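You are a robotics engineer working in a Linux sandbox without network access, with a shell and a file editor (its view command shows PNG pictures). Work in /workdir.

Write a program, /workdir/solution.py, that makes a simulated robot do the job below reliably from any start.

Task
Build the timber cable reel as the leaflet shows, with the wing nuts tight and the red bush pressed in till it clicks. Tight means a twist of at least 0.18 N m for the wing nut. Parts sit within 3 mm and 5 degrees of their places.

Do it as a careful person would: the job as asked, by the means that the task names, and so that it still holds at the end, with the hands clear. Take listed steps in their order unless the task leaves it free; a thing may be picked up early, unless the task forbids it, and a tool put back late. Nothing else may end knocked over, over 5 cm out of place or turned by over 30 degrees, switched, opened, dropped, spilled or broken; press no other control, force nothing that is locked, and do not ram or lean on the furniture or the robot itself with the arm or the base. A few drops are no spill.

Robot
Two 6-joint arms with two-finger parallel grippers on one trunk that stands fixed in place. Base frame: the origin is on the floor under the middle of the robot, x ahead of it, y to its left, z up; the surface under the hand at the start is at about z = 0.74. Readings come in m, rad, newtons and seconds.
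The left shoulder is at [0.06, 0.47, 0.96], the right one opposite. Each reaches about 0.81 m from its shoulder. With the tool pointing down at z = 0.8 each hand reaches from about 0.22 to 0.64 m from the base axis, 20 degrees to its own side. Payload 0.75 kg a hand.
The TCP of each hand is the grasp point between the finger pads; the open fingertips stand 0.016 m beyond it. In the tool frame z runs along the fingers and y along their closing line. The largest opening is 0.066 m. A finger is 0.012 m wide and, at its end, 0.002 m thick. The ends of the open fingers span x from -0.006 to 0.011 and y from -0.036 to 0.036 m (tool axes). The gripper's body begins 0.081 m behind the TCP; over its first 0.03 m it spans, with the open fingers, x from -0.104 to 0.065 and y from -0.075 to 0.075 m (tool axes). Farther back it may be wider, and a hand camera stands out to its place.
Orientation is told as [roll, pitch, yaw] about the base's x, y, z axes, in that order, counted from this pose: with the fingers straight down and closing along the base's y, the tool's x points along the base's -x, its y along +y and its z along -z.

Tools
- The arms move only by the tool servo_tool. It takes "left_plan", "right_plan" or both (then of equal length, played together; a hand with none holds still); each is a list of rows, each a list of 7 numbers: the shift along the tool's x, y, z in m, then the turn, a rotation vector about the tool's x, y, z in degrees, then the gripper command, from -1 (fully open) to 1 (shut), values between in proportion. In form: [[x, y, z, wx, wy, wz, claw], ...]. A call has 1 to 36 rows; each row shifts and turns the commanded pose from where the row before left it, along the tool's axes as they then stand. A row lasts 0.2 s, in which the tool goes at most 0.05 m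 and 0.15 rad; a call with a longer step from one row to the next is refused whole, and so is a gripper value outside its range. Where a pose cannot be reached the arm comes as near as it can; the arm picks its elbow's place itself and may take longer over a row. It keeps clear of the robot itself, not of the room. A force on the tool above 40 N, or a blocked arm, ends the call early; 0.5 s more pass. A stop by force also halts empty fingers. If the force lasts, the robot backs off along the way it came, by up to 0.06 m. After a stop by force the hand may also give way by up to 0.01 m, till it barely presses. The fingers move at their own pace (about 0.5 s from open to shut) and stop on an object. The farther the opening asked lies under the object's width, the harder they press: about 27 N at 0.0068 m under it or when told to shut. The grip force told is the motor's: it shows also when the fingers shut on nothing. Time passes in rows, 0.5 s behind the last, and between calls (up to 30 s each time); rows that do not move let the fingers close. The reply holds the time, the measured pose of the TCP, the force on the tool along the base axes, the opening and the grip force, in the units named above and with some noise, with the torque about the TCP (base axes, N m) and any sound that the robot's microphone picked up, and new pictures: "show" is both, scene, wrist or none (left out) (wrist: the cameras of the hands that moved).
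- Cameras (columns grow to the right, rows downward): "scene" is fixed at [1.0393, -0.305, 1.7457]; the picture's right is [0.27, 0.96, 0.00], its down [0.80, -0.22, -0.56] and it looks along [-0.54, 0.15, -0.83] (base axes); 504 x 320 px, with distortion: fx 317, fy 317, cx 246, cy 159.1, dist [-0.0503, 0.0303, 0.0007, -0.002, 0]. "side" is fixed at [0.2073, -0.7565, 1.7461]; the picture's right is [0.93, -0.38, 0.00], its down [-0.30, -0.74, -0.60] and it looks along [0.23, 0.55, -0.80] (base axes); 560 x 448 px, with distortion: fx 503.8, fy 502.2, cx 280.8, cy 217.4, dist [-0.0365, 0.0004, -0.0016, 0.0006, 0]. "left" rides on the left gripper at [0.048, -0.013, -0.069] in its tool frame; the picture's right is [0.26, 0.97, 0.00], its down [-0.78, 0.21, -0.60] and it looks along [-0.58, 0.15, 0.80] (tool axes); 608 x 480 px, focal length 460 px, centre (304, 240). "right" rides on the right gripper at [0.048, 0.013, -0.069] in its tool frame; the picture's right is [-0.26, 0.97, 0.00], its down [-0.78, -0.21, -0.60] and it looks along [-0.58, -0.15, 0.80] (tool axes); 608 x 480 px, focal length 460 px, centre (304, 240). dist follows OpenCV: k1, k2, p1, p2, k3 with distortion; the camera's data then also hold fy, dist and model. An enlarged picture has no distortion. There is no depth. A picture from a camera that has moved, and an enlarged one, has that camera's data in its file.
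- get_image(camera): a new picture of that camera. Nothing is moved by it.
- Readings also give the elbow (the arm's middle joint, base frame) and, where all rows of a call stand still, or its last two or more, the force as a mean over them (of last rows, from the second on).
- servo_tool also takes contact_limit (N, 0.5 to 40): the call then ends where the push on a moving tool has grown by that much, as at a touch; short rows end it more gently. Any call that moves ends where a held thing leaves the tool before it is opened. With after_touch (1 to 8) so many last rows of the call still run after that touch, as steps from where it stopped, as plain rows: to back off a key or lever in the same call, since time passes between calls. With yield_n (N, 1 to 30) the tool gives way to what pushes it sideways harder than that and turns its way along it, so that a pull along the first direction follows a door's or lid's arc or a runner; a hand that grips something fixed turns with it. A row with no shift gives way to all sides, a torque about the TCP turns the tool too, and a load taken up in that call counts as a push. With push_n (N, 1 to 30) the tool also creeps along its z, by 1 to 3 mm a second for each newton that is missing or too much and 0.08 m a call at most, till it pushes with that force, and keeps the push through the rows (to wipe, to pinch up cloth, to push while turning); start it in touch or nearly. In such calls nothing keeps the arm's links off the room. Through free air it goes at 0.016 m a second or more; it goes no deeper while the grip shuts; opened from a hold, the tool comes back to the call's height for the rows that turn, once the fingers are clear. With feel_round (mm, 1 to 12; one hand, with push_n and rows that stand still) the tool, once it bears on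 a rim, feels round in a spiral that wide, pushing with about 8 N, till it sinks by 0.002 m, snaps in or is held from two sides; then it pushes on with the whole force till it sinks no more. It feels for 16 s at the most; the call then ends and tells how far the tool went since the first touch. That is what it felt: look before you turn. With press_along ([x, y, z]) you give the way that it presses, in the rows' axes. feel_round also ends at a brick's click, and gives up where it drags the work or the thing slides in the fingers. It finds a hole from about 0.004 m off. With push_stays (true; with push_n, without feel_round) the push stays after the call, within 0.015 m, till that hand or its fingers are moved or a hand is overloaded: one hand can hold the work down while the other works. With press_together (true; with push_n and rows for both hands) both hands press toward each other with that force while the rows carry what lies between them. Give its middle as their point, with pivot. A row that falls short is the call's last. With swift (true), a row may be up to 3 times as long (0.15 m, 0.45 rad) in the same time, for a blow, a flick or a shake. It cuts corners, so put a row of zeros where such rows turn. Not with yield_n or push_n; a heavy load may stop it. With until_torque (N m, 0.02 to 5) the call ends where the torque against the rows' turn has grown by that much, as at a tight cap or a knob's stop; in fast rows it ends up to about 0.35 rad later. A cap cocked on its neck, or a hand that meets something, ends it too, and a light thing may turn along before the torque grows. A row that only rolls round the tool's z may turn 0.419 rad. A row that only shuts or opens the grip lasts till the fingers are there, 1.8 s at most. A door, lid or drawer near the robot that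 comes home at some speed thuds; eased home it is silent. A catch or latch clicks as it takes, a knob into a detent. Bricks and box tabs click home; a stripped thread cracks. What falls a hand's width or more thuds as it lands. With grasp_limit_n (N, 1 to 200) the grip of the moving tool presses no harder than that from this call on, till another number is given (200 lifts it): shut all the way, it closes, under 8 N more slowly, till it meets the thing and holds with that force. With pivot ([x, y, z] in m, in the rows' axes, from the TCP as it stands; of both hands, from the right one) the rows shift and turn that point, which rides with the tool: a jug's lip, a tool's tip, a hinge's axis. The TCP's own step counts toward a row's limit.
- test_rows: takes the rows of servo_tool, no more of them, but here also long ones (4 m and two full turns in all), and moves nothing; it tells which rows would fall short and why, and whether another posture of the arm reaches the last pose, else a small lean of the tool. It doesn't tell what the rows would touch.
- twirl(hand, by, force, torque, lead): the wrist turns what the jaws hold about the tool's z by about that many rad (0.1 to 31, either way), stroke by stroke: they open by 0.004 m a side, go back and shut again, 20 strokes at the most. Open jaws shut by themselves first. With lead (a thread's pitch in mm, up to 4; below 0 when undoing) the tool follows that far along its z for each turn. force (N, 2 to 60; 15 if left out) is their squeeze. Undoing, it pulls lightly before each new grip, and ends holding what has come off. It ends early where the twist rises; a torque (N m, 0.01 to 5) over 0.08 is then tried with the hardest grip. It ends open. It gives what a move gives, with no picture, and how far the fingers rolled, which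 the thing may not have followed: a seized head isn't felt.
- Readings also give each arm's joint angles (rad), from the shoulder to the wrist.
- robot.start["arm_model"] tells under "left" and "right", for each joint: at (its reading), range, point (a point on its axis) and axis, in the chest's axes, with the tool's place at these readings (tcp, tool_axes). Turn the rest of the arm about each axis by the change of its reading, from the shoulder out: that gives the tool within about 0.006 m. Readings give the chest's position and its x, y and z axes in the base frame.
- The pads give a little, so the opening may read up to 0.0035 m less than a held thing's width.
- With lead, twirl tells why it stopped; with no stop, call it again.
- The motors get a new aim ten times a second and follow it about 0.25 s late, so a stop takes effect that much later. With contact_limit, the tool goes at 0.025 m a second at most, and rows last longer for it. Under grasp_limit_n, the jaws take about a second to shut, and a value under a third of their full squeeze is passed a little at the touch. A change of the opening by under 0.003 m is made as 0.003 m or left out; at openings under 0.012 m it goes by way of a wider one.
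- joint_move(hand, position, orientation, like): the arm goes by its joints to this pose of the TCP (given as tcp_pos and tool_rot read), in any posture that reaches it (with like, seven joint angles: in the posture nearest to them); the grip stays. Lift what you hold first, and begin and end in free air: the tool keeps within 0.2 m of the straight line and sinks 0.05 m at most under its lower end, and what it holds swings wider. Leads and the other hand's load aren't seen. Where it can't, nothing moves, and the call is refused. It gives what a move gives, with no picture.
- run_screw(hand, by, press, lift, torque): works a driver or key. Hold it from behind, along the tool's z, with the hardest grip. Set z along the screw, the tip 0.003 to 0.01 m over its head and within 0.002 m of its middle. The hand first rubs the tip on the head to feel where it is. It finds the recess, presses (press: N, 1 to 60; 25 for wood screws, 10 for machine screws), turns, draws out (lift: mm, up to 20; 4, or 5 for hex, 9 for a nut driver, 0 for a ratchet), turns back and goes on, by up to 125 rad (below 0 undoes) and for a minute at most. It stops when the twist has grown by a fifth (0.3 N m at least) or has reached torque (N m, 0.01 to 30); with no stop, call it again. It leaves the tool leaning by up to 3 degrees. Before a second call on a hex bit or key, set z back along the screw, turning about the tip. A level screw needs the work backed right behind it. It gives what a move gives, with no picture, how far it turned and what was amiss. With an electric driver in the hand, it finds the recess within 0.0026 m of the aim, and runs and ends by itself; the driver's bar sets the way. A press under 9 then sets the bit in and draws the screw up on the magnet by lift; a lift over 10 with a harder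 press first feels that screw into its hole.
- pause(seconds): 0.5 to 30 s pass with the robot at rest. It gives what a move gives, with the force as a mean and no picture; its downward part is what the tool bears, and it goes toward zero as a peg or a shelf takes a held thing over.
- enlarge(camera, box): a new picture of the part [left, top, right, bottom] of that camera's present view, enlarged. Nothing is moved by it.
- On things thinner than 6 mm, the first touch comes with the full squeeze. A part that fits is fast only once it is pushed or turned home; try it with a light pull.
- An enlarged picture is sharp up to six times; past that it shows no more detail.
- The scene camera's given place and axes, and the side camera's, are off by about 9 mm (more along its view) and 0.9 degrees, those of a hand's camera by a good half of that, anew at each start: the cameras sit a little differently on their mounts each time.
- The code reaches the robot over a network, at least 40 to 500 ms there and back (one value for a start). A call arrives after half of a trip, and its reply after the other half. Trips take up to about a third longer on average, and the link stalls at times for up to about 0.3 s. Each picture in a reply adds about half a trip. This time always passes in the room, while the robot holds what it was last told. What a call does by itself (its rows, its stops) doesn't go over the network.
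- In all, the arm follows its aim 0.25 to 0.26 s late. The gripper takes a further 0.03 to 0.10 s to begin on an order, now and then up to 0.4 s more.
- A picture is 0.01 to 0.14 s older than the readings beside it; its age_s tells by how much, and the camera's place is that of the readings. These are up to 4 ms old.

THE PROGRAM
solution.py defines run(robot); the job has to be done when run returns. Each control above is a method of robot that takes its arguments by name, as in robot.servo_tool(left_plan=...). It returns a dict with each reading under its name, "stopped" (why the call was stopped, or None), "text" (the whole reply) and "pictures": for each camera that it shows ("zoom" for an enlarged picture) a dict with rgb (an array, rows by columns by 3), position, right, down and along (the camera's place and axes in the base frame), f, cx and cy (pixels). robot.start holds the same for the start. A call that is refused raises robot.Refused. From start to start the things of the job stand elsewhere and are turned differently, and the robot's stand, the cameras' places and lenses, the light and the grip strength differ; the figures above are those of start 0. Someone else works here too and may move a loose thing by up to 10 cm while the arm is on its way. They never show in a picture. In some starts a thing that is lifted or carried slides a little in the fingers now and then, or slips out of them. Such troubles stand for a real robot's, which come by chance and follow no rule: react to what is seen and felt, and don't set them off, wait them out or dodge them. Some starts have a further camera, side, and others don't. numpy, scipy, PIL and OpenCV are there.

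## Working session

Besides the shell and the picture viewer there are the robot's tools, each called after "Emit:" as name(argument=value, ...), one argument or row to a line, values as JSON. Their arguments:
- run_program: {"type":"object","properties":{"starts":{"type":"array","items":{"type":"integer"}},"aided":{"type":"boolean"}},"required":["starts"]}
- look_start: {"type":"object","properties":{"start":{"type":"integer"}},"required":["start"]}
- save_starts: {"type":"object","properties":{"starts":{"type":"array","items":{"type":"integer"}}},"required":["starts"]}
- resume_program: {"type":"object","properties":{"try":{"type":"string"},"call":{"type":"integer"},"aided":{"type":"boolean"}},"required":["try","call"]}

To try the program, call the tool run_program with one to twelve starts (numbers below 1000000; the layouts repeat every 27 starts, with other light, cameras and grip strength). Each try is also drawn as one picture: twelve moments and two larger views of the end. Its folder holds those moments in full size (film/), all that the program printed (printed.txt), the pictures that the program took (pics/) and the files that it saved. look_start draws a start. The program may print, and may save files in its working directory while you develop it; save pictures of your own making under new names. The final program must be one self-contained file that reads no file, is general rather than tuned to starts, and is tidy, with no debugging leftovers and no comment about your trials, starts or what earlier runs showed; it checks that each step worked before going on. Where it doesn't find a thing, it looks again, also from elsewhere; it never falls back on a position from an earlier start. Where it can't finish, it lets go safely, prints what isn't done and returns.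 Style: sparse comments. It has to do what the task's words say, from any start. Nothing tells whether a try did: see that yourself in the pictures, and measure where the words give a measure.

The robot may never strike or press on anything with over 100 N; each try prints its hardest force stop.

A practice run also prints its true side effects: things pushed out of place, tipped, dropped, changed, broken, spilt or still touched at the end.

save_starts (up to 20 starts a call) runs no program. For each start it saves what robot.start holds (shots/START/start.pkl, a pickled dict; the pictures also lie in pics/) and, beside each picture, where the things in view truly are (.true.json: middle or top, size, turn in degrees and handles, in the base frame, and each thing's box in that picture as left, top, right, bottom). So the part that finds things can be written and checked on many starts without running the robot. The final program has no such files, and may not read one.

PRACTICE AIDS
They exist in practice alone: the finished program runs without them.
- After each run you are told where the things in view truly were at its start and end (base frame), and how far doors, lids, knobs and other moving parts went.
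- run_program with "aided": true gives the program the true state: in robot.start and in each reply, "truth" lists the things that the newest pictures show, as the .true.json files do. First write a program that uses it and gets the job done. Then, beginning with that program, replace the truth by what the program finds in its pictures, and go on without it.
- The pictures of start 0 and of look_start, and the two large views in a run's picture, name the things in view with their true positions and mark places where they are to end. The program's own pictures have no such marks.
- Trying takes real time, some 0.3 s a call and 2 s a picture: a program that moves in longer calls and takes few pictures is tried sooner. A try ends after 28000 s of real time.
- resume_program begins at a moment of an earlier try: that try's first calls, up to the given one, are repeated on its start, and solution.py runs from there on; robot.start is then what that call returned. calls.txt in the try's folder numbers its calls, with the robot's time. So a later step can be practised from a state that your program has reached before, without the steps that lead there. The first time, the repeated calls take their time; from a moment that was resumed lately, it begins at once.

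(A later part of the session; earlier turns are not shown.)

```bash
cd /workdir; cat src/e_calib.py src/f_site.py
```

```text
# ---------------------------------------------------------------- calibration

ERROR_SPREAD = np.r_[np.full(6, 0.035), 3.5 * MM, 3.5 * MM, 9 * MM, np.full(3, 0.008), 0.002, 0.004, 0.006, 0.006]
LOOSE = [0.05, 0.05, 0.02, 0.06, 0.06, 0.1]


def in_wood(view):
    """The view with only the wood showing."""
    plain = copy.copy(view)
    plain.soft, plain.grains = np.repeat(3 * blur(view.hue('wood'), 1.5)[..., None], 3, 2), {}
    return plain


def rough_lower(view, T, reach):
    """The lower flange from a guess within reach, by a camera whose pose is not trusted."""
    plain = in_wood(view)
    T = best_pose([plain], OUTLINE, [T], square(reach, 5 * MM), 5)[1]
    T = Fit([plain], OUTLINE, T, [0.05, 0.05, 0.015, 0.04, 0.04, 0.01], (20, 10, 5)).T
    T = Fit([view], RIM, T, LOOSE, (5, 3, 2)).T
    turns = [best_pose([view], LOWER, [T @ flat(0, 0, 0, a)], np.zeros((1, 3)), 3) for a in np.arange(-45, 45, 2) * DEG]
    U = max(turns, key=lambda turn: turn[0])[1]
    starts = [(U @ flat(0, 0, 0, a), reaches) for a in (0, -0.04, 0.04) for reaches in ((3, 2, 2), (10, 6, 4, 2.5, 2))]
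    return max((Fit([view], LOWER, U, LOOSE, reaches) for U, reaches in starts), key=lambda fit: fit.share)


class Calibration:
    """Works out the errors of both arms' readings from their sightings of the lower flange."""

    def __init__(self, arms, flange):
        self.arms, self.flange, self.sightings, self.tips = arms, flange, {}, {}

    def add(self, view, T):
        if not self.sightings:
            self.flange = flat(T[0, 3], T[1, 3], BENCH, yaw_of(T))
        self.sightings[view] = inv(view.camera) @ T

    def add_fingers(self, views):
        """Notes in which directions the camera has its own open fingertips."""
        view, arm = copy.copy(views[0]), views[0].arm
        view.soft, view.grains = np.median([view.soft for view in views[:9]], axis=0), {}
        view.camera, view.open, axes = arm.lens, view.inside(), arm.lens[:3, :3]
        ranges = [pose(axes[:, 2] * d * MM) for d in range(-30, 31, 3)]
        T = best_pose([view], FINGER_EDGES, ranges, square(13 * MM, 0.7 * MM) @ axes.T, 3)[1]
        fit = Fit([view], FINGER_EDGES, T, ERROR_SPREAD[6:12], (8, 5, 3, 2), axes=axes, prior=np.eye(4), pivot=view.eye)
        log('  fingers', round(fit.share, 2), fit.seen, at(inv(arm.lens) @ inv(fit.T) @ arm.lens) * 1e3)
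        if fit.share > 0.7:
            self.tips[arm] = unit(put(inv(arm.lens) @ fit.T, FINGER_TIPS))

    def misses(self, arms):
        out = []
        for view, seen in self.sightings.items():
            if view.arm in arms:
                T = view.arm.true(view.q, view.load) @ view.arm.mount() @ seen
                d = gap(T @ flat(0, 0, PLY), self.flange @ flat(0, 0, PLY))
                d[5] = wrap(d[5], np.pi / 4)
                out.append(d / np.array([0.4 * MM, 0.4 * MM, 0.5 * MM, 0.004, 0.004, 0.005]))
        return np.array(out)

    def solve(self):
        """Only both arms together tell how each is turned about its base."""
        arms = [arm for arm in self.arms if any(view.arm is arm for view in self.sightings)]

        def residuals(p):
            for k, arm in enumerate(arms):
                arm.error = p[3 + 16 * k:19 + 16 * k].copy()
            self.flange = flat(p[0], p[1], BENCH, p[2])
            tips = [(unit(put(inv(arm.mount()), FINGER_TIPS)) - self.tips[arm]).ravel() / 0.002 for arm in self.tips]
            return np.concatenate(tips + [arm.error / ERROR_SPREAD for arm in arms] + [self.misses(arms).ravel()])

        start = np.concatenate([self.flange[:2, 3], [yaw_of(self.flange)]] + [arm.error for arm in arms])
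        scale = np.concatenate([np.full(3, 0.01)] + [ERROR_SPREAD] * len(arms))
        if arms:
            residuals(least_squares(residuals, start, x_scale=scale, loss='soft_l1', f_scale=3, ftol=1e-4, max_nfev=20).x)

    def revise(self, views):
        """Fits the flange anew in each picture, beginning where all of them together put it."""
        for view in views:
            view.refresh()
        trials = [[Fit([view], LOWER, self.flange @ flat(0, 0, 0, turn), LOOSE, (5, 3, 2, 2)) for view in views]
                  for turn in (0, np.pi / 4)]
        turned = int(np.argmax([sum(fit.share for fit in fits) for fits in trials]))
        self.flange = self.flange @ flat(0, 0, 0, turned * np.pi / 4)
        for view, fit in zip(views, trials[turned]):
            self.sightings.pop(view, None)
            view.shed()
            if fit.share > 0.68 and fit.seen > 150:
                self.sightings[view] = inv(view.camera) @ fit.T

    def stations(self, arm, room, count, seed):
        """Postures to see the flange from that together tell most about the arm's errors."""
        rng, found, target = np.random.default_rng(seed), [], at(self.flange) + Z * 0.03
        for _ in range(4000):
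            R = rot(np.r_[rng.normal(size=2) * 0.45, 0]) @ downward(rng.uniform(-np.pi, np.pi))
            T = arm.viewpoint(target, R, rng.uniform(0.27, 0.42), 130)
            steep = unit(at(T @ arm.lens) - target)[2] > 0.68 and R[2, 2] < -0.6
            q = arm.solve(T, 0.08) if steep and T[2, 3] > 0.97 and 0.24 < T[0, 3] < 0.56 else None
            if len(found) == 70:
                break
            if q is not None and room.cost(T, OPENING) == 0:
                _, axes, points = arm.chain(q)
                found.append((q, np.vstack([np.cross(axes, target - points).T / MM, axes.T / 0.008])))
        known, chosen = np.diag(np.r_[np.full(6, 0.035), 0.03, 0.03, 1e-4, 1e-3, 1e-3, 0.1] ** -2.0), []
        for _ in range(min(count, len(found))):
            gains = [np.c_[J, np.diag([1 / MM] * 3 + [125] * 3)] for _, J in found]
            best = int(np.argmax([np.linalg.slogdet(known + J.T @ J)[1] for J in gains]))
            known += gains[best].T @ gains[best]
            chosen.append(found.pop(best)[0])
        chosen.sort(key=lambda q: q[5], reverse=bool(arm.q[5] > 0))
        return chosen


# ---------------------------------------------------------------- finding parts

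WORK_LOW, WORK_HIGH = np.array([0.14, -0.84]), np.array([0.9, 0.76])


class Part:
    """A loose part and where it was seen."""

    def __init__(self, kind, T, rest, score=1.0):
        self.kind, self.T, self.rest, self.score = kind, T, rest, score
        self.failed, self.hops, self.begun = [], 0, None

    @property
    def middle(self):
        return put(self.T, self.kind.middle)

    @property
    def support(self):
        return (self.T @ inv(self.rest.T))[2, 3]

    def variants(self):
        """Its pose, turned and rolled as far as an outline seen from above leaves open."""
        middle = pose(self.kind.middle)
        rolls = [self.T @ flat(0, 0, 0, roll) @ middle for roll in self.rest.rolls]
        return [nudge(T, np.r_[np.zeros(5), yaw]) @ inv(middle) for T in rolls for yaw in self.rest.play]

    def seated(self, seen, support):
        """The resting pose on that support which is nearest to a seen pose."""
        R = seen[:3, :3] @ self.rest.T[:3, :3].T
        T = flat(0, 0, support, np.arctan2(R[1, 0] - R[0, 1], R[0, 0] + R[1, 1])) @ self.rest.T
        return moved(T, (put(seen, self.kind.middle) - put(T, self.kind.middle)) * (1, 1, 0))


def from_above(view, image, low, cell, size, z):
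    """The image laid on the level z, with rows along x and columns along y."""
    R, t = view.camera[:3, :3].T, np.r_[low, z] - view.eye
    K = np.array([[view.f, 0, view.centre[0]], [0, view.f, view.centre[1]], [0, 0, 1]])
    H = K @ R @ np.stack([Y * cell, X * cell, t], 1)
    rows, columns = np.ogrid[:size[0], :size[1]]
    ahead = H[2, 0] * columns + H[2, 1] * rows + H[2, 2] > 0.02
    laid = cv2.warpPerspective(image, H, (int(size[1]), int(size[0])), flags=cv2.INTER_LINEAR | cv2.WARP_INVERSE_MAP)
    return laid * (ahead[..., None] if laid.ndim == 3 else ahead)


def outline_matches(view, kind, rest, support, window=None, count=6):
    """Poses at which a top of this outline is brighter than what lies round it."""
    cell, z = np.clip(rest.extent / 16, 1 * MM, 3 * MM), support + rest.level
    reach = 1.25 * (view.eye[2] - z)
    border = view.on_level(np.array([(0, 0), (1, 0), (0, 1), (1, 1)]) * view.size, z)[:, :2]
    low = np.max([WORK_LOW, view.eye[:2] - reach, border.min(0) - kind.radius] + ([window[0]] if window else []), 0)
    high = np.min([WORK_HIGH, view.eye[:2] + reach, border.max(0) + kind.radius] + ([window[1]] if window else []), 0)
    size = ((high - low) / cell).astype(int)
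    if size.min() < 20:
        return []
    bright = np.log(view.rgb.max(2).astype(np.float32) + 12)
    laid = blur(from_above(view, blur(bright, max(0.5, 0.4 * cell * view.f / reach)), low, cell, size, z), 0.7)
    slope = np.stack([cv2.Sobel(laid, cv2.CV_32F, *d, scale=0.125) for d in ((0, 1), (1, 0))], -1)
    shown = cv2.erode(from_above(view, view.open, low, cell, size, z).astype(np.float32), np.ones((3, 3)))
    slope = blur(slope * (shown / (np.linalg.norm(slope, axis=2) + 0.03))[..., None], 0.9)
    half = int(rest.extent / cell) + 2
    scores = []
    for yaw in rest.yaws:
        R = rot(Z * yaw)
        kernel = np.zeros((2 * half + 1, 2 * half + 1, 2), np.float32)
        spots = np.round((rest.outline.points @ R.T)[:, :2] / cell).astype(int) + half
        np.add.at(kernel, tuple(spots.T), (np.cross(Z, rest.outline.along) @ R.T)[:, :2] / len(spots))
        scores.append(sum(cv2.filter2D(slope[..., k], -1, kernel[..., k], borderType=cv2.BORDER_CONSTANT) for k in (0, 1)))
    best = np.max(scores, axis=0)
    peaks = np.argwhere((best > 0.33) & (best == cv2.dilate(best, np.ones((half + 1,) * 2))))
    peaks = sorted(map(tuple, peaks), key=lambda peak: -best[peak])[:count]
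    return [(flat(*(low + np.array(peak) * cell), support, rest.yaws[np.argmax([s[peak] for s in scores])]) @ rest.T,
             float(best[peak])) for peak in peaks]


def wooden_discs(view):
    """Middles of the flanges without a blue hub, for a camera whose pose is only roughly known."""
    cell = 8 * MM
    size = ((WORK_HIGH - WORK_LOW) / cell).astype(int)
    wood, blue, shown = (from_above(view, blur(mask, 1.5), WORK_LOW, cell, size, BENCH + PLY).astype(np.float32)
                         for mask in (view.hue('wood'), view.hue('blue'), view.open))
    radii = np.hypot(*np.ogrid[-20:21, -20:21]) * cell

    def share(mask, zone):
        kernel = (zone / zone.sum()).astype(np.float32)
        return cv2.filter2D(mask, -1, kernel) / np.maximum(cv2.filter2D(shown, -1, kernel), 0.6)

    score = share(wood, radii < 0.112) - share(wood, (radii > 0.13) & (radii < 0.16)) - 10 * share(blue, radii < 0.06)
    peaks = np.argwhere((score > 0.55) & (score == cv2.dilate(score, np.ones((25, 25)))))
    return [(score[tuple(peak)], flat(*(WORK_LOW + peak * cell), BENCH)) for peak in peaks]


def has_colour(view, kind, rest, T):
    """Whether the top of the part, at that pose, has the colour that it should."""
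    top = rest.outline.points + np.cross(Z, rest.outline.along) * min(rest.extent / 9, 3 * MM) + Z * rest.level
    points = put(T @ inv(rest.T), top)
    uv = view.project(points[view.shows(points)])
    if len(uv) < 0.5 * len(points):
        return False
    if kind is UPPER:
        hub = view.project(put(T, polygon(16.5 * MM, 31 * MM, 20)))
        return sample(view.hue('blue'), hub).mean() > 0.3
    wood, pale, red, blue = (sample(view.hue(name), uv) for name in ('wood', 'pale', 'red', 'blue'))
    return {'wood': np.maximum(wood, pale).mean() > 0.6, 'red': red.mean() > 0.6,
            'steel': (wood + red + blue).mean() < 0.5}[kind.colour]


def find_parts(views, kind, rests, supports, window=None, others=()):
    """The parts of that kind in the pictures, the surest first."""
    found = []
    for view in views:
        for rest, support in itertools.product(rests, supports):
            for T, match in outline_matches(view, kind, rest, support, window, kind.count + 2):
                if has_colour(view, kind, rest, T):
                    T = best_pose([view], kind.shape, Part(kind, T, rest).variants(), square(2 * MM, 1 * MM), 2, others)[1]
                    fit = Fit([view], kind.shape, T, [4 * MM, 4 * MM, 3 * MM, 0.015, 0.015, 0.1], (5, 3, 2), others)
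                    part = Part(kind, fit.T, rest, match * fit.share)
                    part.T = part.seated(fit.T, support)
                    found += [part] * (part.score > 0.3 and fit.seen > 20)
        view.shed()
    parts, apart = [], min(kind.radius, 16 * MM) * 1.1
    for part in sorted(found, key=lambda part: -part.score):
        twin = next((other for other in parts if norm((other.middle - part.middle)[:2]) < apart), None)
        if twin is None:
            parts.append(part)
        elif twin.rest is part.rest and norm(twin.middle - part.middle) < 6 * MM:
            twin.score += 0.15 * part.score
    return sorted(parts, key=lambda part: -part.score)


# ---------------------------------------------------------------- the bench and what stands on it

CELL = 2 * MM
TRUNK_EDGE = np.array([0.189, 0.854])
GRID = np.round((WORK_HIGH - WORK_LOW) / CELL).astype(int)
CELLS = np.stack(np.meshgrid(*(WORK_LOW[k] + np.arange(GRID[k]) * CELL for k in (0, 1)), indexing='ij'), -1)
RACK = Shape(1).bulk(box((-93, 93), (-111, 111), (0, 6))).bulk(box((-79, 79), (-96, 96), (0, 20)))
BOARD_TOP = 8 * MM
BOARD = Shape(1).bulk(box((-24, 81), (-111, 111), (0, 8)))
for across in (-0.09, -0.03, 0.03, 0.09):
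    BOARD.bulk(cylinder(7 * MM, 0, 15.5 * MM) + Y * across).bulk(cylinder(3 * MM, 0, 14.5 * MM) + (0.06, across, 0))


def cell_of(points):
    index = np.minimum(np.maximum((np.asarray(points)[..., :2] - WORK_LOW) / CELL + 0.5, 0), GRID - 1).astype(int)
    return index[..., 0], index[..., 1]


def grown(image, radius):
    n = 2 * int(round(radius / CELL)) + 1
    return cv2.dilate(image, cv2.getStructuringElement(cv2.MORPH_ELLIPSE, (n, n)))


def depth_in(mask):
    return cv2.distanceTransform(mask.astype(np.uint8), cv2.DIST_L2, 5) * CELL


def largest(mask):
    count, labels, stats, _ = cv2.connectedComponentsWithStats(mask.astype(np.uint8))
    return labels == 1 + np.argmax(stats[1:, 4]) if count > 1 else mask


def distance_to(point):
    return np.linalg.norm(CELLS - point[:2], axis=2)


def paint(things):
    """The height over the bench of (shape, pose) pairs."""
    heights = np.zeros(GRID, np.float32)
    hulls = [put(T, hull) for shape, T in things for hull in shape.hulls]
    for hull in sorted(hulls, key=lambda hull: hull[:, 2].max()):
        outline = np.round((hull[:, 1::-1] - WORK_LOW[::-1]) / CELL * 16).astype(np.int32)
        cv2.fillConvexPoly(heights, cv2.convexHull(outline), float(hull[:, 2].max() - BENCH), shift=4)
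    return heights


class Bench:
    """Where the bench top was seen, and how high the leaflet stands."""

    def __init__(self):
        self.plain, self.white, self.shown = (np.zeros(GRID) for _ in range(3))
        self.tints = {}

    def laid(self, view):
        colours = from_above(view, blur(view.rgb, 1.5), WORK_LOW, CELL, GRID, BENCH)
        near = distance_to(view.eye) < 1.3 * (view.eye[2] - BENCH)
        r, g, b = np.moveaxis(np.log(blur(colours, 1.0) + 4), 2, 0)
        return np.stack([g - r, g - b], -1), g, near & (from_above(view, view.open, WORK_LOW, CELL, GRID, BENCH) > 0.99)

    def learn_tint(self, views, flange):
        """The bench's colour for one camera, from round the lower flange."""
        ring = np.abs(distance_to(at(flange)) - 0.145) < 0.012
        samples = np.vstack([tint[ring & shown] for tint, _, shown in map(self.laid, views)])
        counts = [(np.abs(samples - tint).max(1) < 0.03).sum() for tint in samples[::50]]
        self.tints[views[0].arm] = samples[::50][np.argmax(counts)]

    def add(self, view):
        tint, light, shown = self.laid(view)
        off = np.abs(tint - self.tints[view.arm]).max(2)
        if (shown & (off < 0.05)).sum() > 1500:
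            light = light - np.median(light[shown & (off < 0.05)])
            self.plain += shown & (off < 0.06) & (light > -0.55) & (light < 0.35)
            self.white += shown & (off < 0.3) & (light > 0.3)
            self.shown += shown

    def top(self, footprints):
        """The cells that are bench, given those on which known things stand."""
        known = (self.plain > 0) | (grown(footprints.astype(np.uint8), 10 * MM) > 0)
        return largest(depth_in(depth_in(~known) < 6 * MM) > 10 * MM)

    def leaflet(self, top):
        flanked = (np.cumsum(top, axis=1) > 0) & (np.cumsum(top[:, ::-1], axis=1) > 0)[:, ::-1]
        paper = largest(depth_in((self.white > 0.3 * self.shown) & ~top & flanked) > 8 * MM)
        behind = np.cumsum(grown(paper.astype(np.uint8), 12 * MM), axis=0) > 0
        return np.minimum(np.cumsum(behind & ~top, axis=0) * CELL * 3.5, 0.34).astype(np.float32) * ~top


class Room:
    """The room that a hand has above a map of heights."""

    def __init__(self, heights):
        self.layers = {margin: grown(heights, margin * MM) + BENCH for margin in (2, 6, 10, 20)}

    def over(self, points, margin):
        return float((points[:, 2] - self.layers[margin][cell_of(points)]).min())

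    def cost(self, T, opening):
        """How tight it is for the hand at T; infinite where it would touch."""
        tips, body = hand_at(T, opening)
        if self.over(tips, 2) < -0.4 * MM or self.over(body, 6) < 3 * MM:
            return np.inf
        return (0.8 * (self.over(tips, 6) < -0.4 * MM) + 0.2 * (self.over(tips, 10) < -0.4 * MM)
                + 0.6 * (self.over(body, 10) < 8 * MM) + 0.2 * (self.over(body, 20) < 14 * MM))


def meets_trunk(T, opening, margin=0.0):
    return T[0, 3] < 0.46 and (np.vstack(hand_at(T, opening))[:, ::2] < TRUNK_EDGE + margin).all(1).any()


def hand_at(T, opening):
    return (put(T, np.vstack(fingers(FINGER_SKIN, opening))),
            put(T, np.vstack([PALM_SKIN] + fingers(KNUCKLE_SKIN, opening))))
```

```bash
cd /workdir; cat src/g_hands.py
```

```text
# ---------------------------------------------------------------- handling

BACK = pose((0, 0, -45 * MM))
TURNS = np.arange(0, 360, 15) * DEG
UPPER_SEAT = flat(0, 0, DECK - PLY)
DECK_SHAPE = upper_flange().shape
for rod in RODS:
    rod_end(DECK_SHAPE, rod, PLY + 4 * MM, ROD_TOP - DECK + PLY)


class Lost(Trouble):
    """A part is not where it was thought to be."""

    def __init__(self, part, place):
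        super().__init__('the %s was lost from sight' % part.kind.name)
        self.part, self.place = part, place


class Moved(Trouble):
    """The reel is not where it was thought to be."""

    def __init__(self):
        super().__init__('the reel was lost from sight')


class Workplace:
    """What stands on the bench, and the moves of the hands among it."""

    def __init__(self, robot):
        self.robot = robot
        self.right, self.left = self.arms = [Arm(robot, 'right'), Arm(robot, 'left')]
        self.bench, self.top, self.reel = Bench(), None, None
        self.ground = np.where(CELLS[..., 0] < 0.62, 0.16, 0.36).astype(np.float32)
        self.loose, self.built, self.views = [], [], []

    @property
    def decked(self):
        return any(kind is UPPER for kind, _ in self.built)

    def things(self, without=None):
        loose = [(part.kind.shape, part.T) for part in self.loose if part is not without and part is not self.right.part]
        return loose + [(kind.shape, self.reel @ seat) for kind, seat in self.built]

    def heights(self, without=None):
        reel = [] if self.reel is None else [(LOWER, self.reel)]
        return np.maximum(self.ground, paint(reel + self.things(without)))

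    def final_heights(self, without=None):
        """The heights once the upper flange is on."""
        things = [(part.kind.shape, part.T) for part in self.loose if part is not without and part.kind in SMALL]
        return np.maximum(self.ground, paint(things + [(DECK_SHAPE, self.reel @ UPPER_SEAT)]))

    def access(self, arm, room, T, opening):
        """What it costs the arm to work at T; infinite where it cannot."""
        q = arm.solve(T, -0.035)
        if q is None:
            return np.inf
        cost = (np.arccos(np.clip(-T[2, 2], -1, 1)) ** 2 + 3 * max(0.55 - q[4], 0) + max(abs(q[3]) - 1.2, 0)
                + 0.02 * q[5] ** 2 + 4 * max(abs(q[5]) - 2.4, 0) + 3 * max(2.05 - arm.rest - q[2], 0)
                + 30 * max(q[1] + 0.1 - arm.limits[1, 1], 0) + room.cost(T, opening))
        if cost == np.inf or any(arm.solve(U, -0.035) is None for U in (T @ BACK, moved(T, Z * 0.035))):
            return np.inf
        if any(meets_trunk(arm.chain(q)[0] @ back, opening, 4 * MM) for back in (np.eye(4), BACK)):
            return np.inf
        return cost if room.cost(T @ BACK, opening) < np.inf else np.inf

    def route(self, arm, goal, margin):
        """Joint readings that take the hand, and what it holds, over everything to the goal; or None."""
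        room, start, end = Room(self.heights(arm.part)), arm.tool, arm.solve(goal, -0.06)
        cargo = np.zeros((1, 3)) if arm.part is None else put(arm.held, arm.part.kind.skin)
        opening = max(arm.width, arm.opening)

        def clearance(q, margin):
            T = arm.true(q)
            return room.over(np.vstack(hand_at(T, opening) + (put(T, cargo),)), margin)

        for height in [] if end is None else min(start[2, 3], goal[2, 3]) + np.arange(0, 0.33, 0.025):
            with contextlib.suppress(Trouble):
                up, down = arm.rise(start, height), arm.rise(goal, height)
                middle = arm.across(up[-1] if up else arm.q, down[-1] if down else end)
                drawn_in = [(q, min(clearance(foot, 2), 0)) for foot, path in ((arm.q, up), (end, down)) for q in path
                            if norm((at(arm.true(q)) - at(arm.true(foot)))[:2]) > 5 * MM]
                if all(clearance(q, margin) > 0.8 * margin * MM for q in [up[-1] if up else arm.q] + middle):
                    if all(clearance(q, 2) > least for q, least in drawn_in) and not any(
                            meets_trunk(arm.chain(q)[0], opening, margin * MM / 2) for q in middle[:-1]):
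                        return up + middle + down[-2::-1] + [end] * bool(down)

    def go(self, arm, goal, beside=False, **options):
        if not beside:
            self.park(self.left if arm is self.right else self.right)
        path = self.route(arm, goal, 20) or self.route(arm, goal, 10)
        if path is None:
            raise Trouble('the %s hand finds no free way' % arm.side)
        if not arm.follow(path, **options):
            self.check_hold(arm)
            raise Trouble('the %s arm was stopped on its way' % arm.side)

    def park(self, arm):
        if not arm.parked:
            self.go(arm, pose((0.26, -0.5 * arm.mirror, 1.03), downward(0.3 * arm.mirror)), beside=True)
            arm.parked = True

    def view_of(self, arm, target, distance, turn=0.0, lean=-0.3, **options):
        """A picture of the target from about that far above it, or None if the arm cannot get one."""
        room, choices = Room(self.heights(arm.part) + 0.03), []
        for yaw, pitch in itertools.product((0, 0.5, -0.5, 1.1, -1.1), np.arange(-0.4, 0.9, 0.2)):
            T = arm.viewpoint(target, downward(bearing(target - arm.base) + turn + yaw, pitch), distance, 150)
            if arm.solve(T, 0.03) is not None and room.cost(T, OPENING) == 0:
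                choices.append((abs(yaw) * 0.4 + abs(pitch - lean), T))
        if not choices:
            return None
        arm.opening = OPENING if arm.part is None else 0
        self.go(arm, min(choices, key=lambda choice: choice[0])[1], rest=1, show='wrist', **options)
        return arm.look()

    def see(self, view, part, reach=10 * MM):
        """The part's pose as this picture has it, or None."""
        kind, others = part.kind, self.things(part)
        guess = best_pose([view], kind.shape, part.variants(), square(reach, max(1.2 * MM, reach / 10)), 3, others)[1]
        guess = best_pose([view], kind.shape, [guess], square(reach / 8, reach / 24), 2, others)[1]
        tilt = 0.008 if part.rest is kind.rests[0] else 0.1
        spread = [5 * MM, 5 * MM, 5 * MM, tilt, tilt, 0.01 if kind.is_round and tilt < 0.01 else 0.15]
        towards = unit(view.eye - part.middle)
        fits = [Fit([view], kind.shape, moved(guess, towards * d * MM), spread, (9, 5, 3, 2), others, pivot=kind.middle)
                for d in (0, -5, 5)]
        fit = max(fits, key=lambda fit: fit.share)
        log('  see', kind.name, round(fit.share, 2), fit.seen, gap(fit.T, part.T) * 1e3)
        snap('see', view, [(kind.shape, fit.T)], others)
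        if fit.share > 0.5 and fit.seen > 25:
            return ranged(fit.T, part.T, kind.grasps[0].contact, view.eye, np.array([1, 1, 1.2 * MM]))

    def see_reel(self, view, held=(), reach=6 * MM):
        """The reel's pose as this picture has it, or None."""
        shape, seat = (DECK_SHAPE, UPPER_SEAT) if self.decked else (LOWER, np.eye(4))
        others = [thing for thing in self.things(view.arm.part) if thing[0] is not UPPER.shape or not self.decked]
        others += list(held)
        guess = best_pose([view], shape, [self.reel @ seat], square(reach, max(1.5 * MM, reach / 12)), 3, others)[1]
        fits = [Fit([view], shape, T, [4 * MM, 4 * MM, 3 * MM, 0.006, 0.006, 0.03], (8, 5, 3, 2), others, pivot=Z * PLY)
                for T in (guess, self.reel @ seat)]
        fit = max(fits, key=lambda fit: fit.share)
        log('  reel', round(fit.share, 2), fit.seen, gap(fit.T, self.reel @ seat) * 1e3)
        snap('reel', view, [(shape, fit.T)] + list(held), others)
        unmoved = fit.seen > 40 and norm(at(fit.T) - at(self.reel @ seat)) < 3 * MM
        return fit.T @ inv(seat) if fit.share > (0.55 if unmoved else 0.68) and fit.seen > 15 else None

    def see_held(self, arm, view):
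        """Finds how the part lies in the fingers."""
        self.check_hold(arm)
        kind, contact, axes = arm.part.kind, arm.grasp.contact, view.tool[:3, :3]
        known = view.tool @ arm.held
        shifts, starts = square(12 * MM, 1.5 * MM) @ axes[:, [0, 2, 1]].T, []
        for a in np.r_[-24:-4:4, -4:4:2, 4:25:4] * DEG:
            turned = known @ pose(contact) @ pose(R=rot(arm.held[1, :3] * a)) @ pose(-contact)
            starts.append(best_pose([view], kind.close_up, [turned], shifts, 4))
        starts = [known] + [T for _, T in sorted(starts, key=lambda start: -start[0])[:4]]
        spread = np.array([2 * MM, 0.8 * MM, 2 * MM, 0.012, 0.04, 0.015])
        spread[3::2] += 0.1 * np.abs(arm.held[::2, 2]) * (kind is NUT)
        fits = [Fit([view], kind.close_up, T, spread, (12, 7, 4, 2.5), axes=axes, pivot=contact, blunt=2) for T in starts]
        fit = max(fits, key=lambda fit: fit.share * min(fit.seen / (fits[0].seen + 1), 1) + 0.05 * (fit is fits[0]))
        found, turned = fit.T, norm(np.cross(fit.T[:3, 2], known[:3, 2]))
        if turned < 0.075:
            spread[4] = 0.012
            found = Fit([view], kind.close_up, found, spread, (5, 3), axes=axes, prior=known, pivot=contact, blunt=6).T
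        log('  held', [round(f.share, 2) for f in fits], fit.seen, gap(inv(view.tool) @ found @ pose(contact), arm.held @ pose(contact)) * 1e3)
        snap('held', view, [(kind.close_up, found)], (), arm)
        if fit.share > (0.4 if turned < 0.075 else 0.58) and fit.seen > 15:
            arm.held = inv(view.tool) @ ranged(found, known, contact, view.eye, np.array([1.5, 1, 2.5]) * MM, axes)
        return kind.shape, view.tool @ arm.held

    def check_hold(self, arm):
        if arm.part is not None and not -5 * MM < arm.width - arm.grasp.width < 2 * MM:
            part, place = arm.part, at(arm.tool)
            log('  width', arm.width)
            if arm.width > 2 * MM:
                raise Trouble('the %s sits badly in the fingers' % part.kind.name)
            arm.part, arm.load = None, 0.0
            raise Lost(part, place)

    def hold_on(self, part, seen, grasp):
        """The tool's pose for that grasp, and whether the fingertips then stand on the part's support."""
        resting = part.seated(seen, part.support)
        rolled = rotvec(seen[:3, :3] @ resting[:3, :3].T)
        goal = nudge(seen @ pose(grasp.contact), np.r_[0, 0, 0, -0.4 * rolled]) @ pose(-grasp.contact) @ grasp.T
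        tips = put(goal, np.vstack(fingers(FINGER, grasp.opening)))
        lowest = tips[tips[:, 2].argmin()]
        floor = BENCH + self.heights(part)[cell_of(lowest)] + put(seen, part.kind.middle)[2] - part.middle[2]
        return moved(goal, Z * max(floor - lowest[2], 0)), lowest[2] < floor + 1.5 * MM

    def pick(self, arm, part, grasp):
        kind = part.kind
        log('pick', arm.side, kind.name, at(part.T) * 1e3, 'tilt', round(grasp.tilt / DEG), 'q', arm.solve(part.T @ grasp.T))
        part.failed.append(grasp)
        arm.opening = grasp.opening
        self.go(arm, part.T @ grasp.T @ BACK, rest=1, show='wrist')
        seen = self.see(arm.look(), part)
        seen = self.see(arm.look(), part, 25 * MM) if seen is None else seen
        if seen is None:
            raise Lost(part, part.middle)
        goal, flush = self.hold_on(part, seen, grasp)
        part.T = part.seated(seen, part.support)
        arm.glide(goal @ pose((0, 0, -10 * MM)), 0.018)
        arm.settle(goal @ pose((0, 0, -10 * MM)), within=1.3 * MM, upright=3 * MM, tries=3)
        if flush:
            arm.touch_down(goal)
        else:
            arm.glide(goal, 0.01)
            arm.settle(goal, within=1.3 * MM, upright=min(1.2 * MM + kind.radius / 40, 2.5 * MM), tries=4)
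        miss = gap(arm.tool, goal)
        if norm(miss[:3]) > 5 * MM:
            raise Trouble('the fingers do not get round the %s' % kind.name)
        arm.opening = 0
        arm.send([np.zeros(6)] * 2)
        contact = put(inv(arm.tool) @ seen, grasp.contact) * (1, 0, 1)
        R = (inv(arm.tool) @ seen)[:3, :3]
        R = R if kind is NUT else swing(R @ grasp.T[:3, 1], Y) @ R
        arm.part, arm.grasp, arm.held = part, grasp, pose(contact - R @ grasp.contact, R)
        log('  grip', round(arm.width * 1e3, 1), arm.reply[arm.side + '_grasp_force'], miss * 1e3)
        if abs(arm.width - grasp.width + 1.5 * MM) > 3.2 * MM:
            arm.part = None
            raise Trouble('the fingers missed the %s' % kind.name)
        lifted = moved(arm.tool, Z * 0.03)
        arm.load = kind.weight
        arm.glide(lifted, 0.012)
        self.check_hold(arm)

    def let_go(self, arm, room=6 * MM):
        """Opens the fingers and draws them back; gives the pose that the part had."""
        T, start = arm.tool @ arm.held, arm.tool
        arm.grip(min(arm.grasp.width + 2 * room, OPENING))
        arm.part, arm.load = None, 0.0
        arm.glide(arm.raised(start @ BACK, 0), 0.015)
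        return T

    def set_down(self, arm, goal, rest):
        part = arm.part
        log('set', arm.side, at(goal) * 1e3, 'q', arm.solve(goal @ inv(arm.held)))
        self.go(arm, moved(goal @ inv(arm.held), Z * 0.03), rest=1, show='wrist')
        self.see_held(arm, arm.look())
        tool, room = goal @ inv(arm.held), Room(self.heights(part))
        tool = moved(tool, Z * np.clip(-room.over(hand_at(tool, arm.grasp.opening)[0], 2), 0, 5 * MM))
        if room.cost(moved(tool, Z * 2 * MM), arm.width) == np.inf:
            raise Trouble('the %s has turned in the fingers' % part.kind.name)
        arm.glide(moved(tool, Z * 7 * MM), 0.015)
        arm.settle(moved(tool, Z * 7 * MM), within=3 * MM, upright=3 * MM, tries=2)
        arm.touch_down(tool)
        self.check_hold(arm)
        part.rest, part.failed = rest, []
        part.T = part.seated(self.let_go(arm), (goal @ inv(rest.T))[2, 3])

    def spots(self, part, arms, taken=None, count=16):
        """Free places for the part within reach of those arms, with their costs."""
        heights, radius = self.heights(part), part.rest.extent if part.kind is not TUBE else 0.013
        if part.kind in SMALL and taken is None:
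            heights = np.maximum(heights, self.final_heights(part))
        allowed = self.top & (True if taken is None else ~taken)
        on_board = allowed & (np.abs(heights - BOARD_TOP) < 0.5 * MM) & (part.kind in SMALL)
        free, levels = np.maximum(depth_in(allowed & (heights == 0)), depth_in(on_board)), on_board * BOARD_TOP
        cost = 25 * np.maximum(radius + 0.035 - free, 0) + 6 * np.maximum(0.1 - depth_in(heights < 0.06), 0)
        cost[free < radius + 0.008] = np.inf
        if self.decked and part.kind in (WASHER, NUT):
            deck = (np.abs(distance_to(at(self.reel)) - 0.099) < CELL) & (grown(heights, 0.028) < DECK + 3 * MM)
            cost[deck], levels[deck] = 0, DECK
        rank = cost + 8 * np.maximum(0.28 - CELLS[..., 0], 0)
        for arm in arms:
            span = distance_to(arm.base)
            rank += (10 if arm is self.right else 5) * np.maximum(span - 0.5, 0) + 5 * np.maximum(0.4 - span, 0)
            rank[span > 0.75] = np.inf
        found = []
        while len(found) < count and rank.min() < np.inf:
            best = np.unravel_index(rank.argmin(), rank.shape)
            found.append((float(cost[best] + rank[best]) / 2, np.r_[CELLS[best], BENCH + levels[best]]))
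            rank[distance_to(CELLS[best]) < 0.03] = np.inf
        return found

    def takes(self, arm, room, part, grasps):
        costs = [(self.access(arm, room, part.T @ grasp.T, grasp.opening) + grasp.cost + 2 * part.failed.count(grasp), grasp)
                 for grasp in grasps]
        return sorted((pair for pair in costs if pair[0] < np.inf), key=lambda pair: pair[0])

    def best_move(self, arm, room, part, grasps, goals, leaning=1.65, opening=None, onward=None):
        """The cost, grasp and goal of the easiest way to take the part to one of the (cost, pose) goals."""
        choices, later = [], {}
        for cost, grasp in self.takes(arm, room, part, grasps):
            for k, (more, goal) in enumerate(goals):
                tilt = np.arccos(np.clip(-goal[2, :3] @ grasp.T[:3, 2], -1, 1))
                choices += [(cost + more + tilt ** 2, cost + more, grasp, goal, k)] * bool(tilt < leaning)
        best = np.inf, None, None
        for least, cost, grasp, goal, k in sorted(choices, key=lambda choice: choice[0])[:8000]:
            if least > best[0] - 0.25 or len(later) > 24 and best[0] < 6:
                break
            if least + later.get(k, 0) < best[0]:
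                cost += self.access(arm, room, goal @ grasp.T, opening or grasp.opening)
                if cost < best[0] and onward and k not in later:
                    later[k] = onward(goal)
                if cost + later.get(k, 0) < best[0]:
                    best = cost + later.get(k, 0), grasp, goal
        return best

    def plan_shift(self, part, use=None, taken=None):
        """The best way to move the part off the taken cells, or else to where its use costs least."""
        kind, room, plans = part.kind, Room(self.heights(part)), []
        steep = [grasp for grasp in kind.grasps if grasp.tilt < 1.1]

        def onward(rest, goal):
            there = Part(kind, goal, rest)
            if rest is part.rest and norm(there.middle - part.middle) < 0.02 and norm(gap(goal, part.T)[3:]) < 0.5:
                return np.inf
            cost = use(room, there)[0] if use and rest is kind.rests[0] else np.inf
            if cost < 3:
                return 0.8 * cost
            arms = [self.right] if rest is kind.rests[0] and taken is None else self.arms
            again = min([cost for arm in arms for cost, _ in self.takes(arm, room, there, steep)] + [np.inf])
            return 0.8 * min(cost, again + (3 + part.hops) * bool(use and rest is kind.rests[0]))

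        for arm in self.arms:
            if norm((part.middle - arm.base)[:2]) < 0.8:
                spots = self.spots(part, {arm, self.right} if taken is None else {arm}, taken)
                for rest in {kind.rests[0], part.rest}:
                    extra = (rest is not kind.rests[0]) * (2.5 + part.hops) + 0.6 * (arm is self.left)
                    goals = [(cost + extra, flat(*spot, yaw) @ rest.T) for cost, spot in spots for yaw in TURNS]
                    cost, grasp, goal = self.best_move(arm, room, part, kind.grasps, goals,
                                                       onward=functools.partial(onward, rest))
                    plans += [(cost, arm, grasp, goal, rest)] * bool(cost < np.inf)
        log('shift', part.kind.name, [(plan[1].side, round(float(plan[0]), 2)) for plan in plans])
        return min(plans, key=lambda plan: plan[0])[1:] if plans else None

    def shift(self, part, use=None, taken=None):
        """Moves the part to a better place. False if there is no way to."""
        plan = self.plan_shift(part, use, taken)
        if plan:
            arm, grasp, goal, rest = plan
            self.pick(arm, part, grasp)
            self.set_down(arm, goal, rest)
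            part.hops += 1
        return bool(plan)

    def free_hemmed_in(self):
        """Moves a small part that the finished reel would make hard to get at. False if there is none."""
        def effort(part, heights):
            room = Room(heights)
            return min([cost for arm in self.arms for cost, _ in self.takes(arm, room, part, part.kind.grasps)] + [9])

        for part in self.loose:
            if part.kind in SMALL and part.hops + len(part.failed) < 2:
                later = effort(part, self.final_heights(part))
                if later > 2.2 and effort(part, self.heights(part)) < later - 1 and self.shift(part):
                    return True
        return False
```

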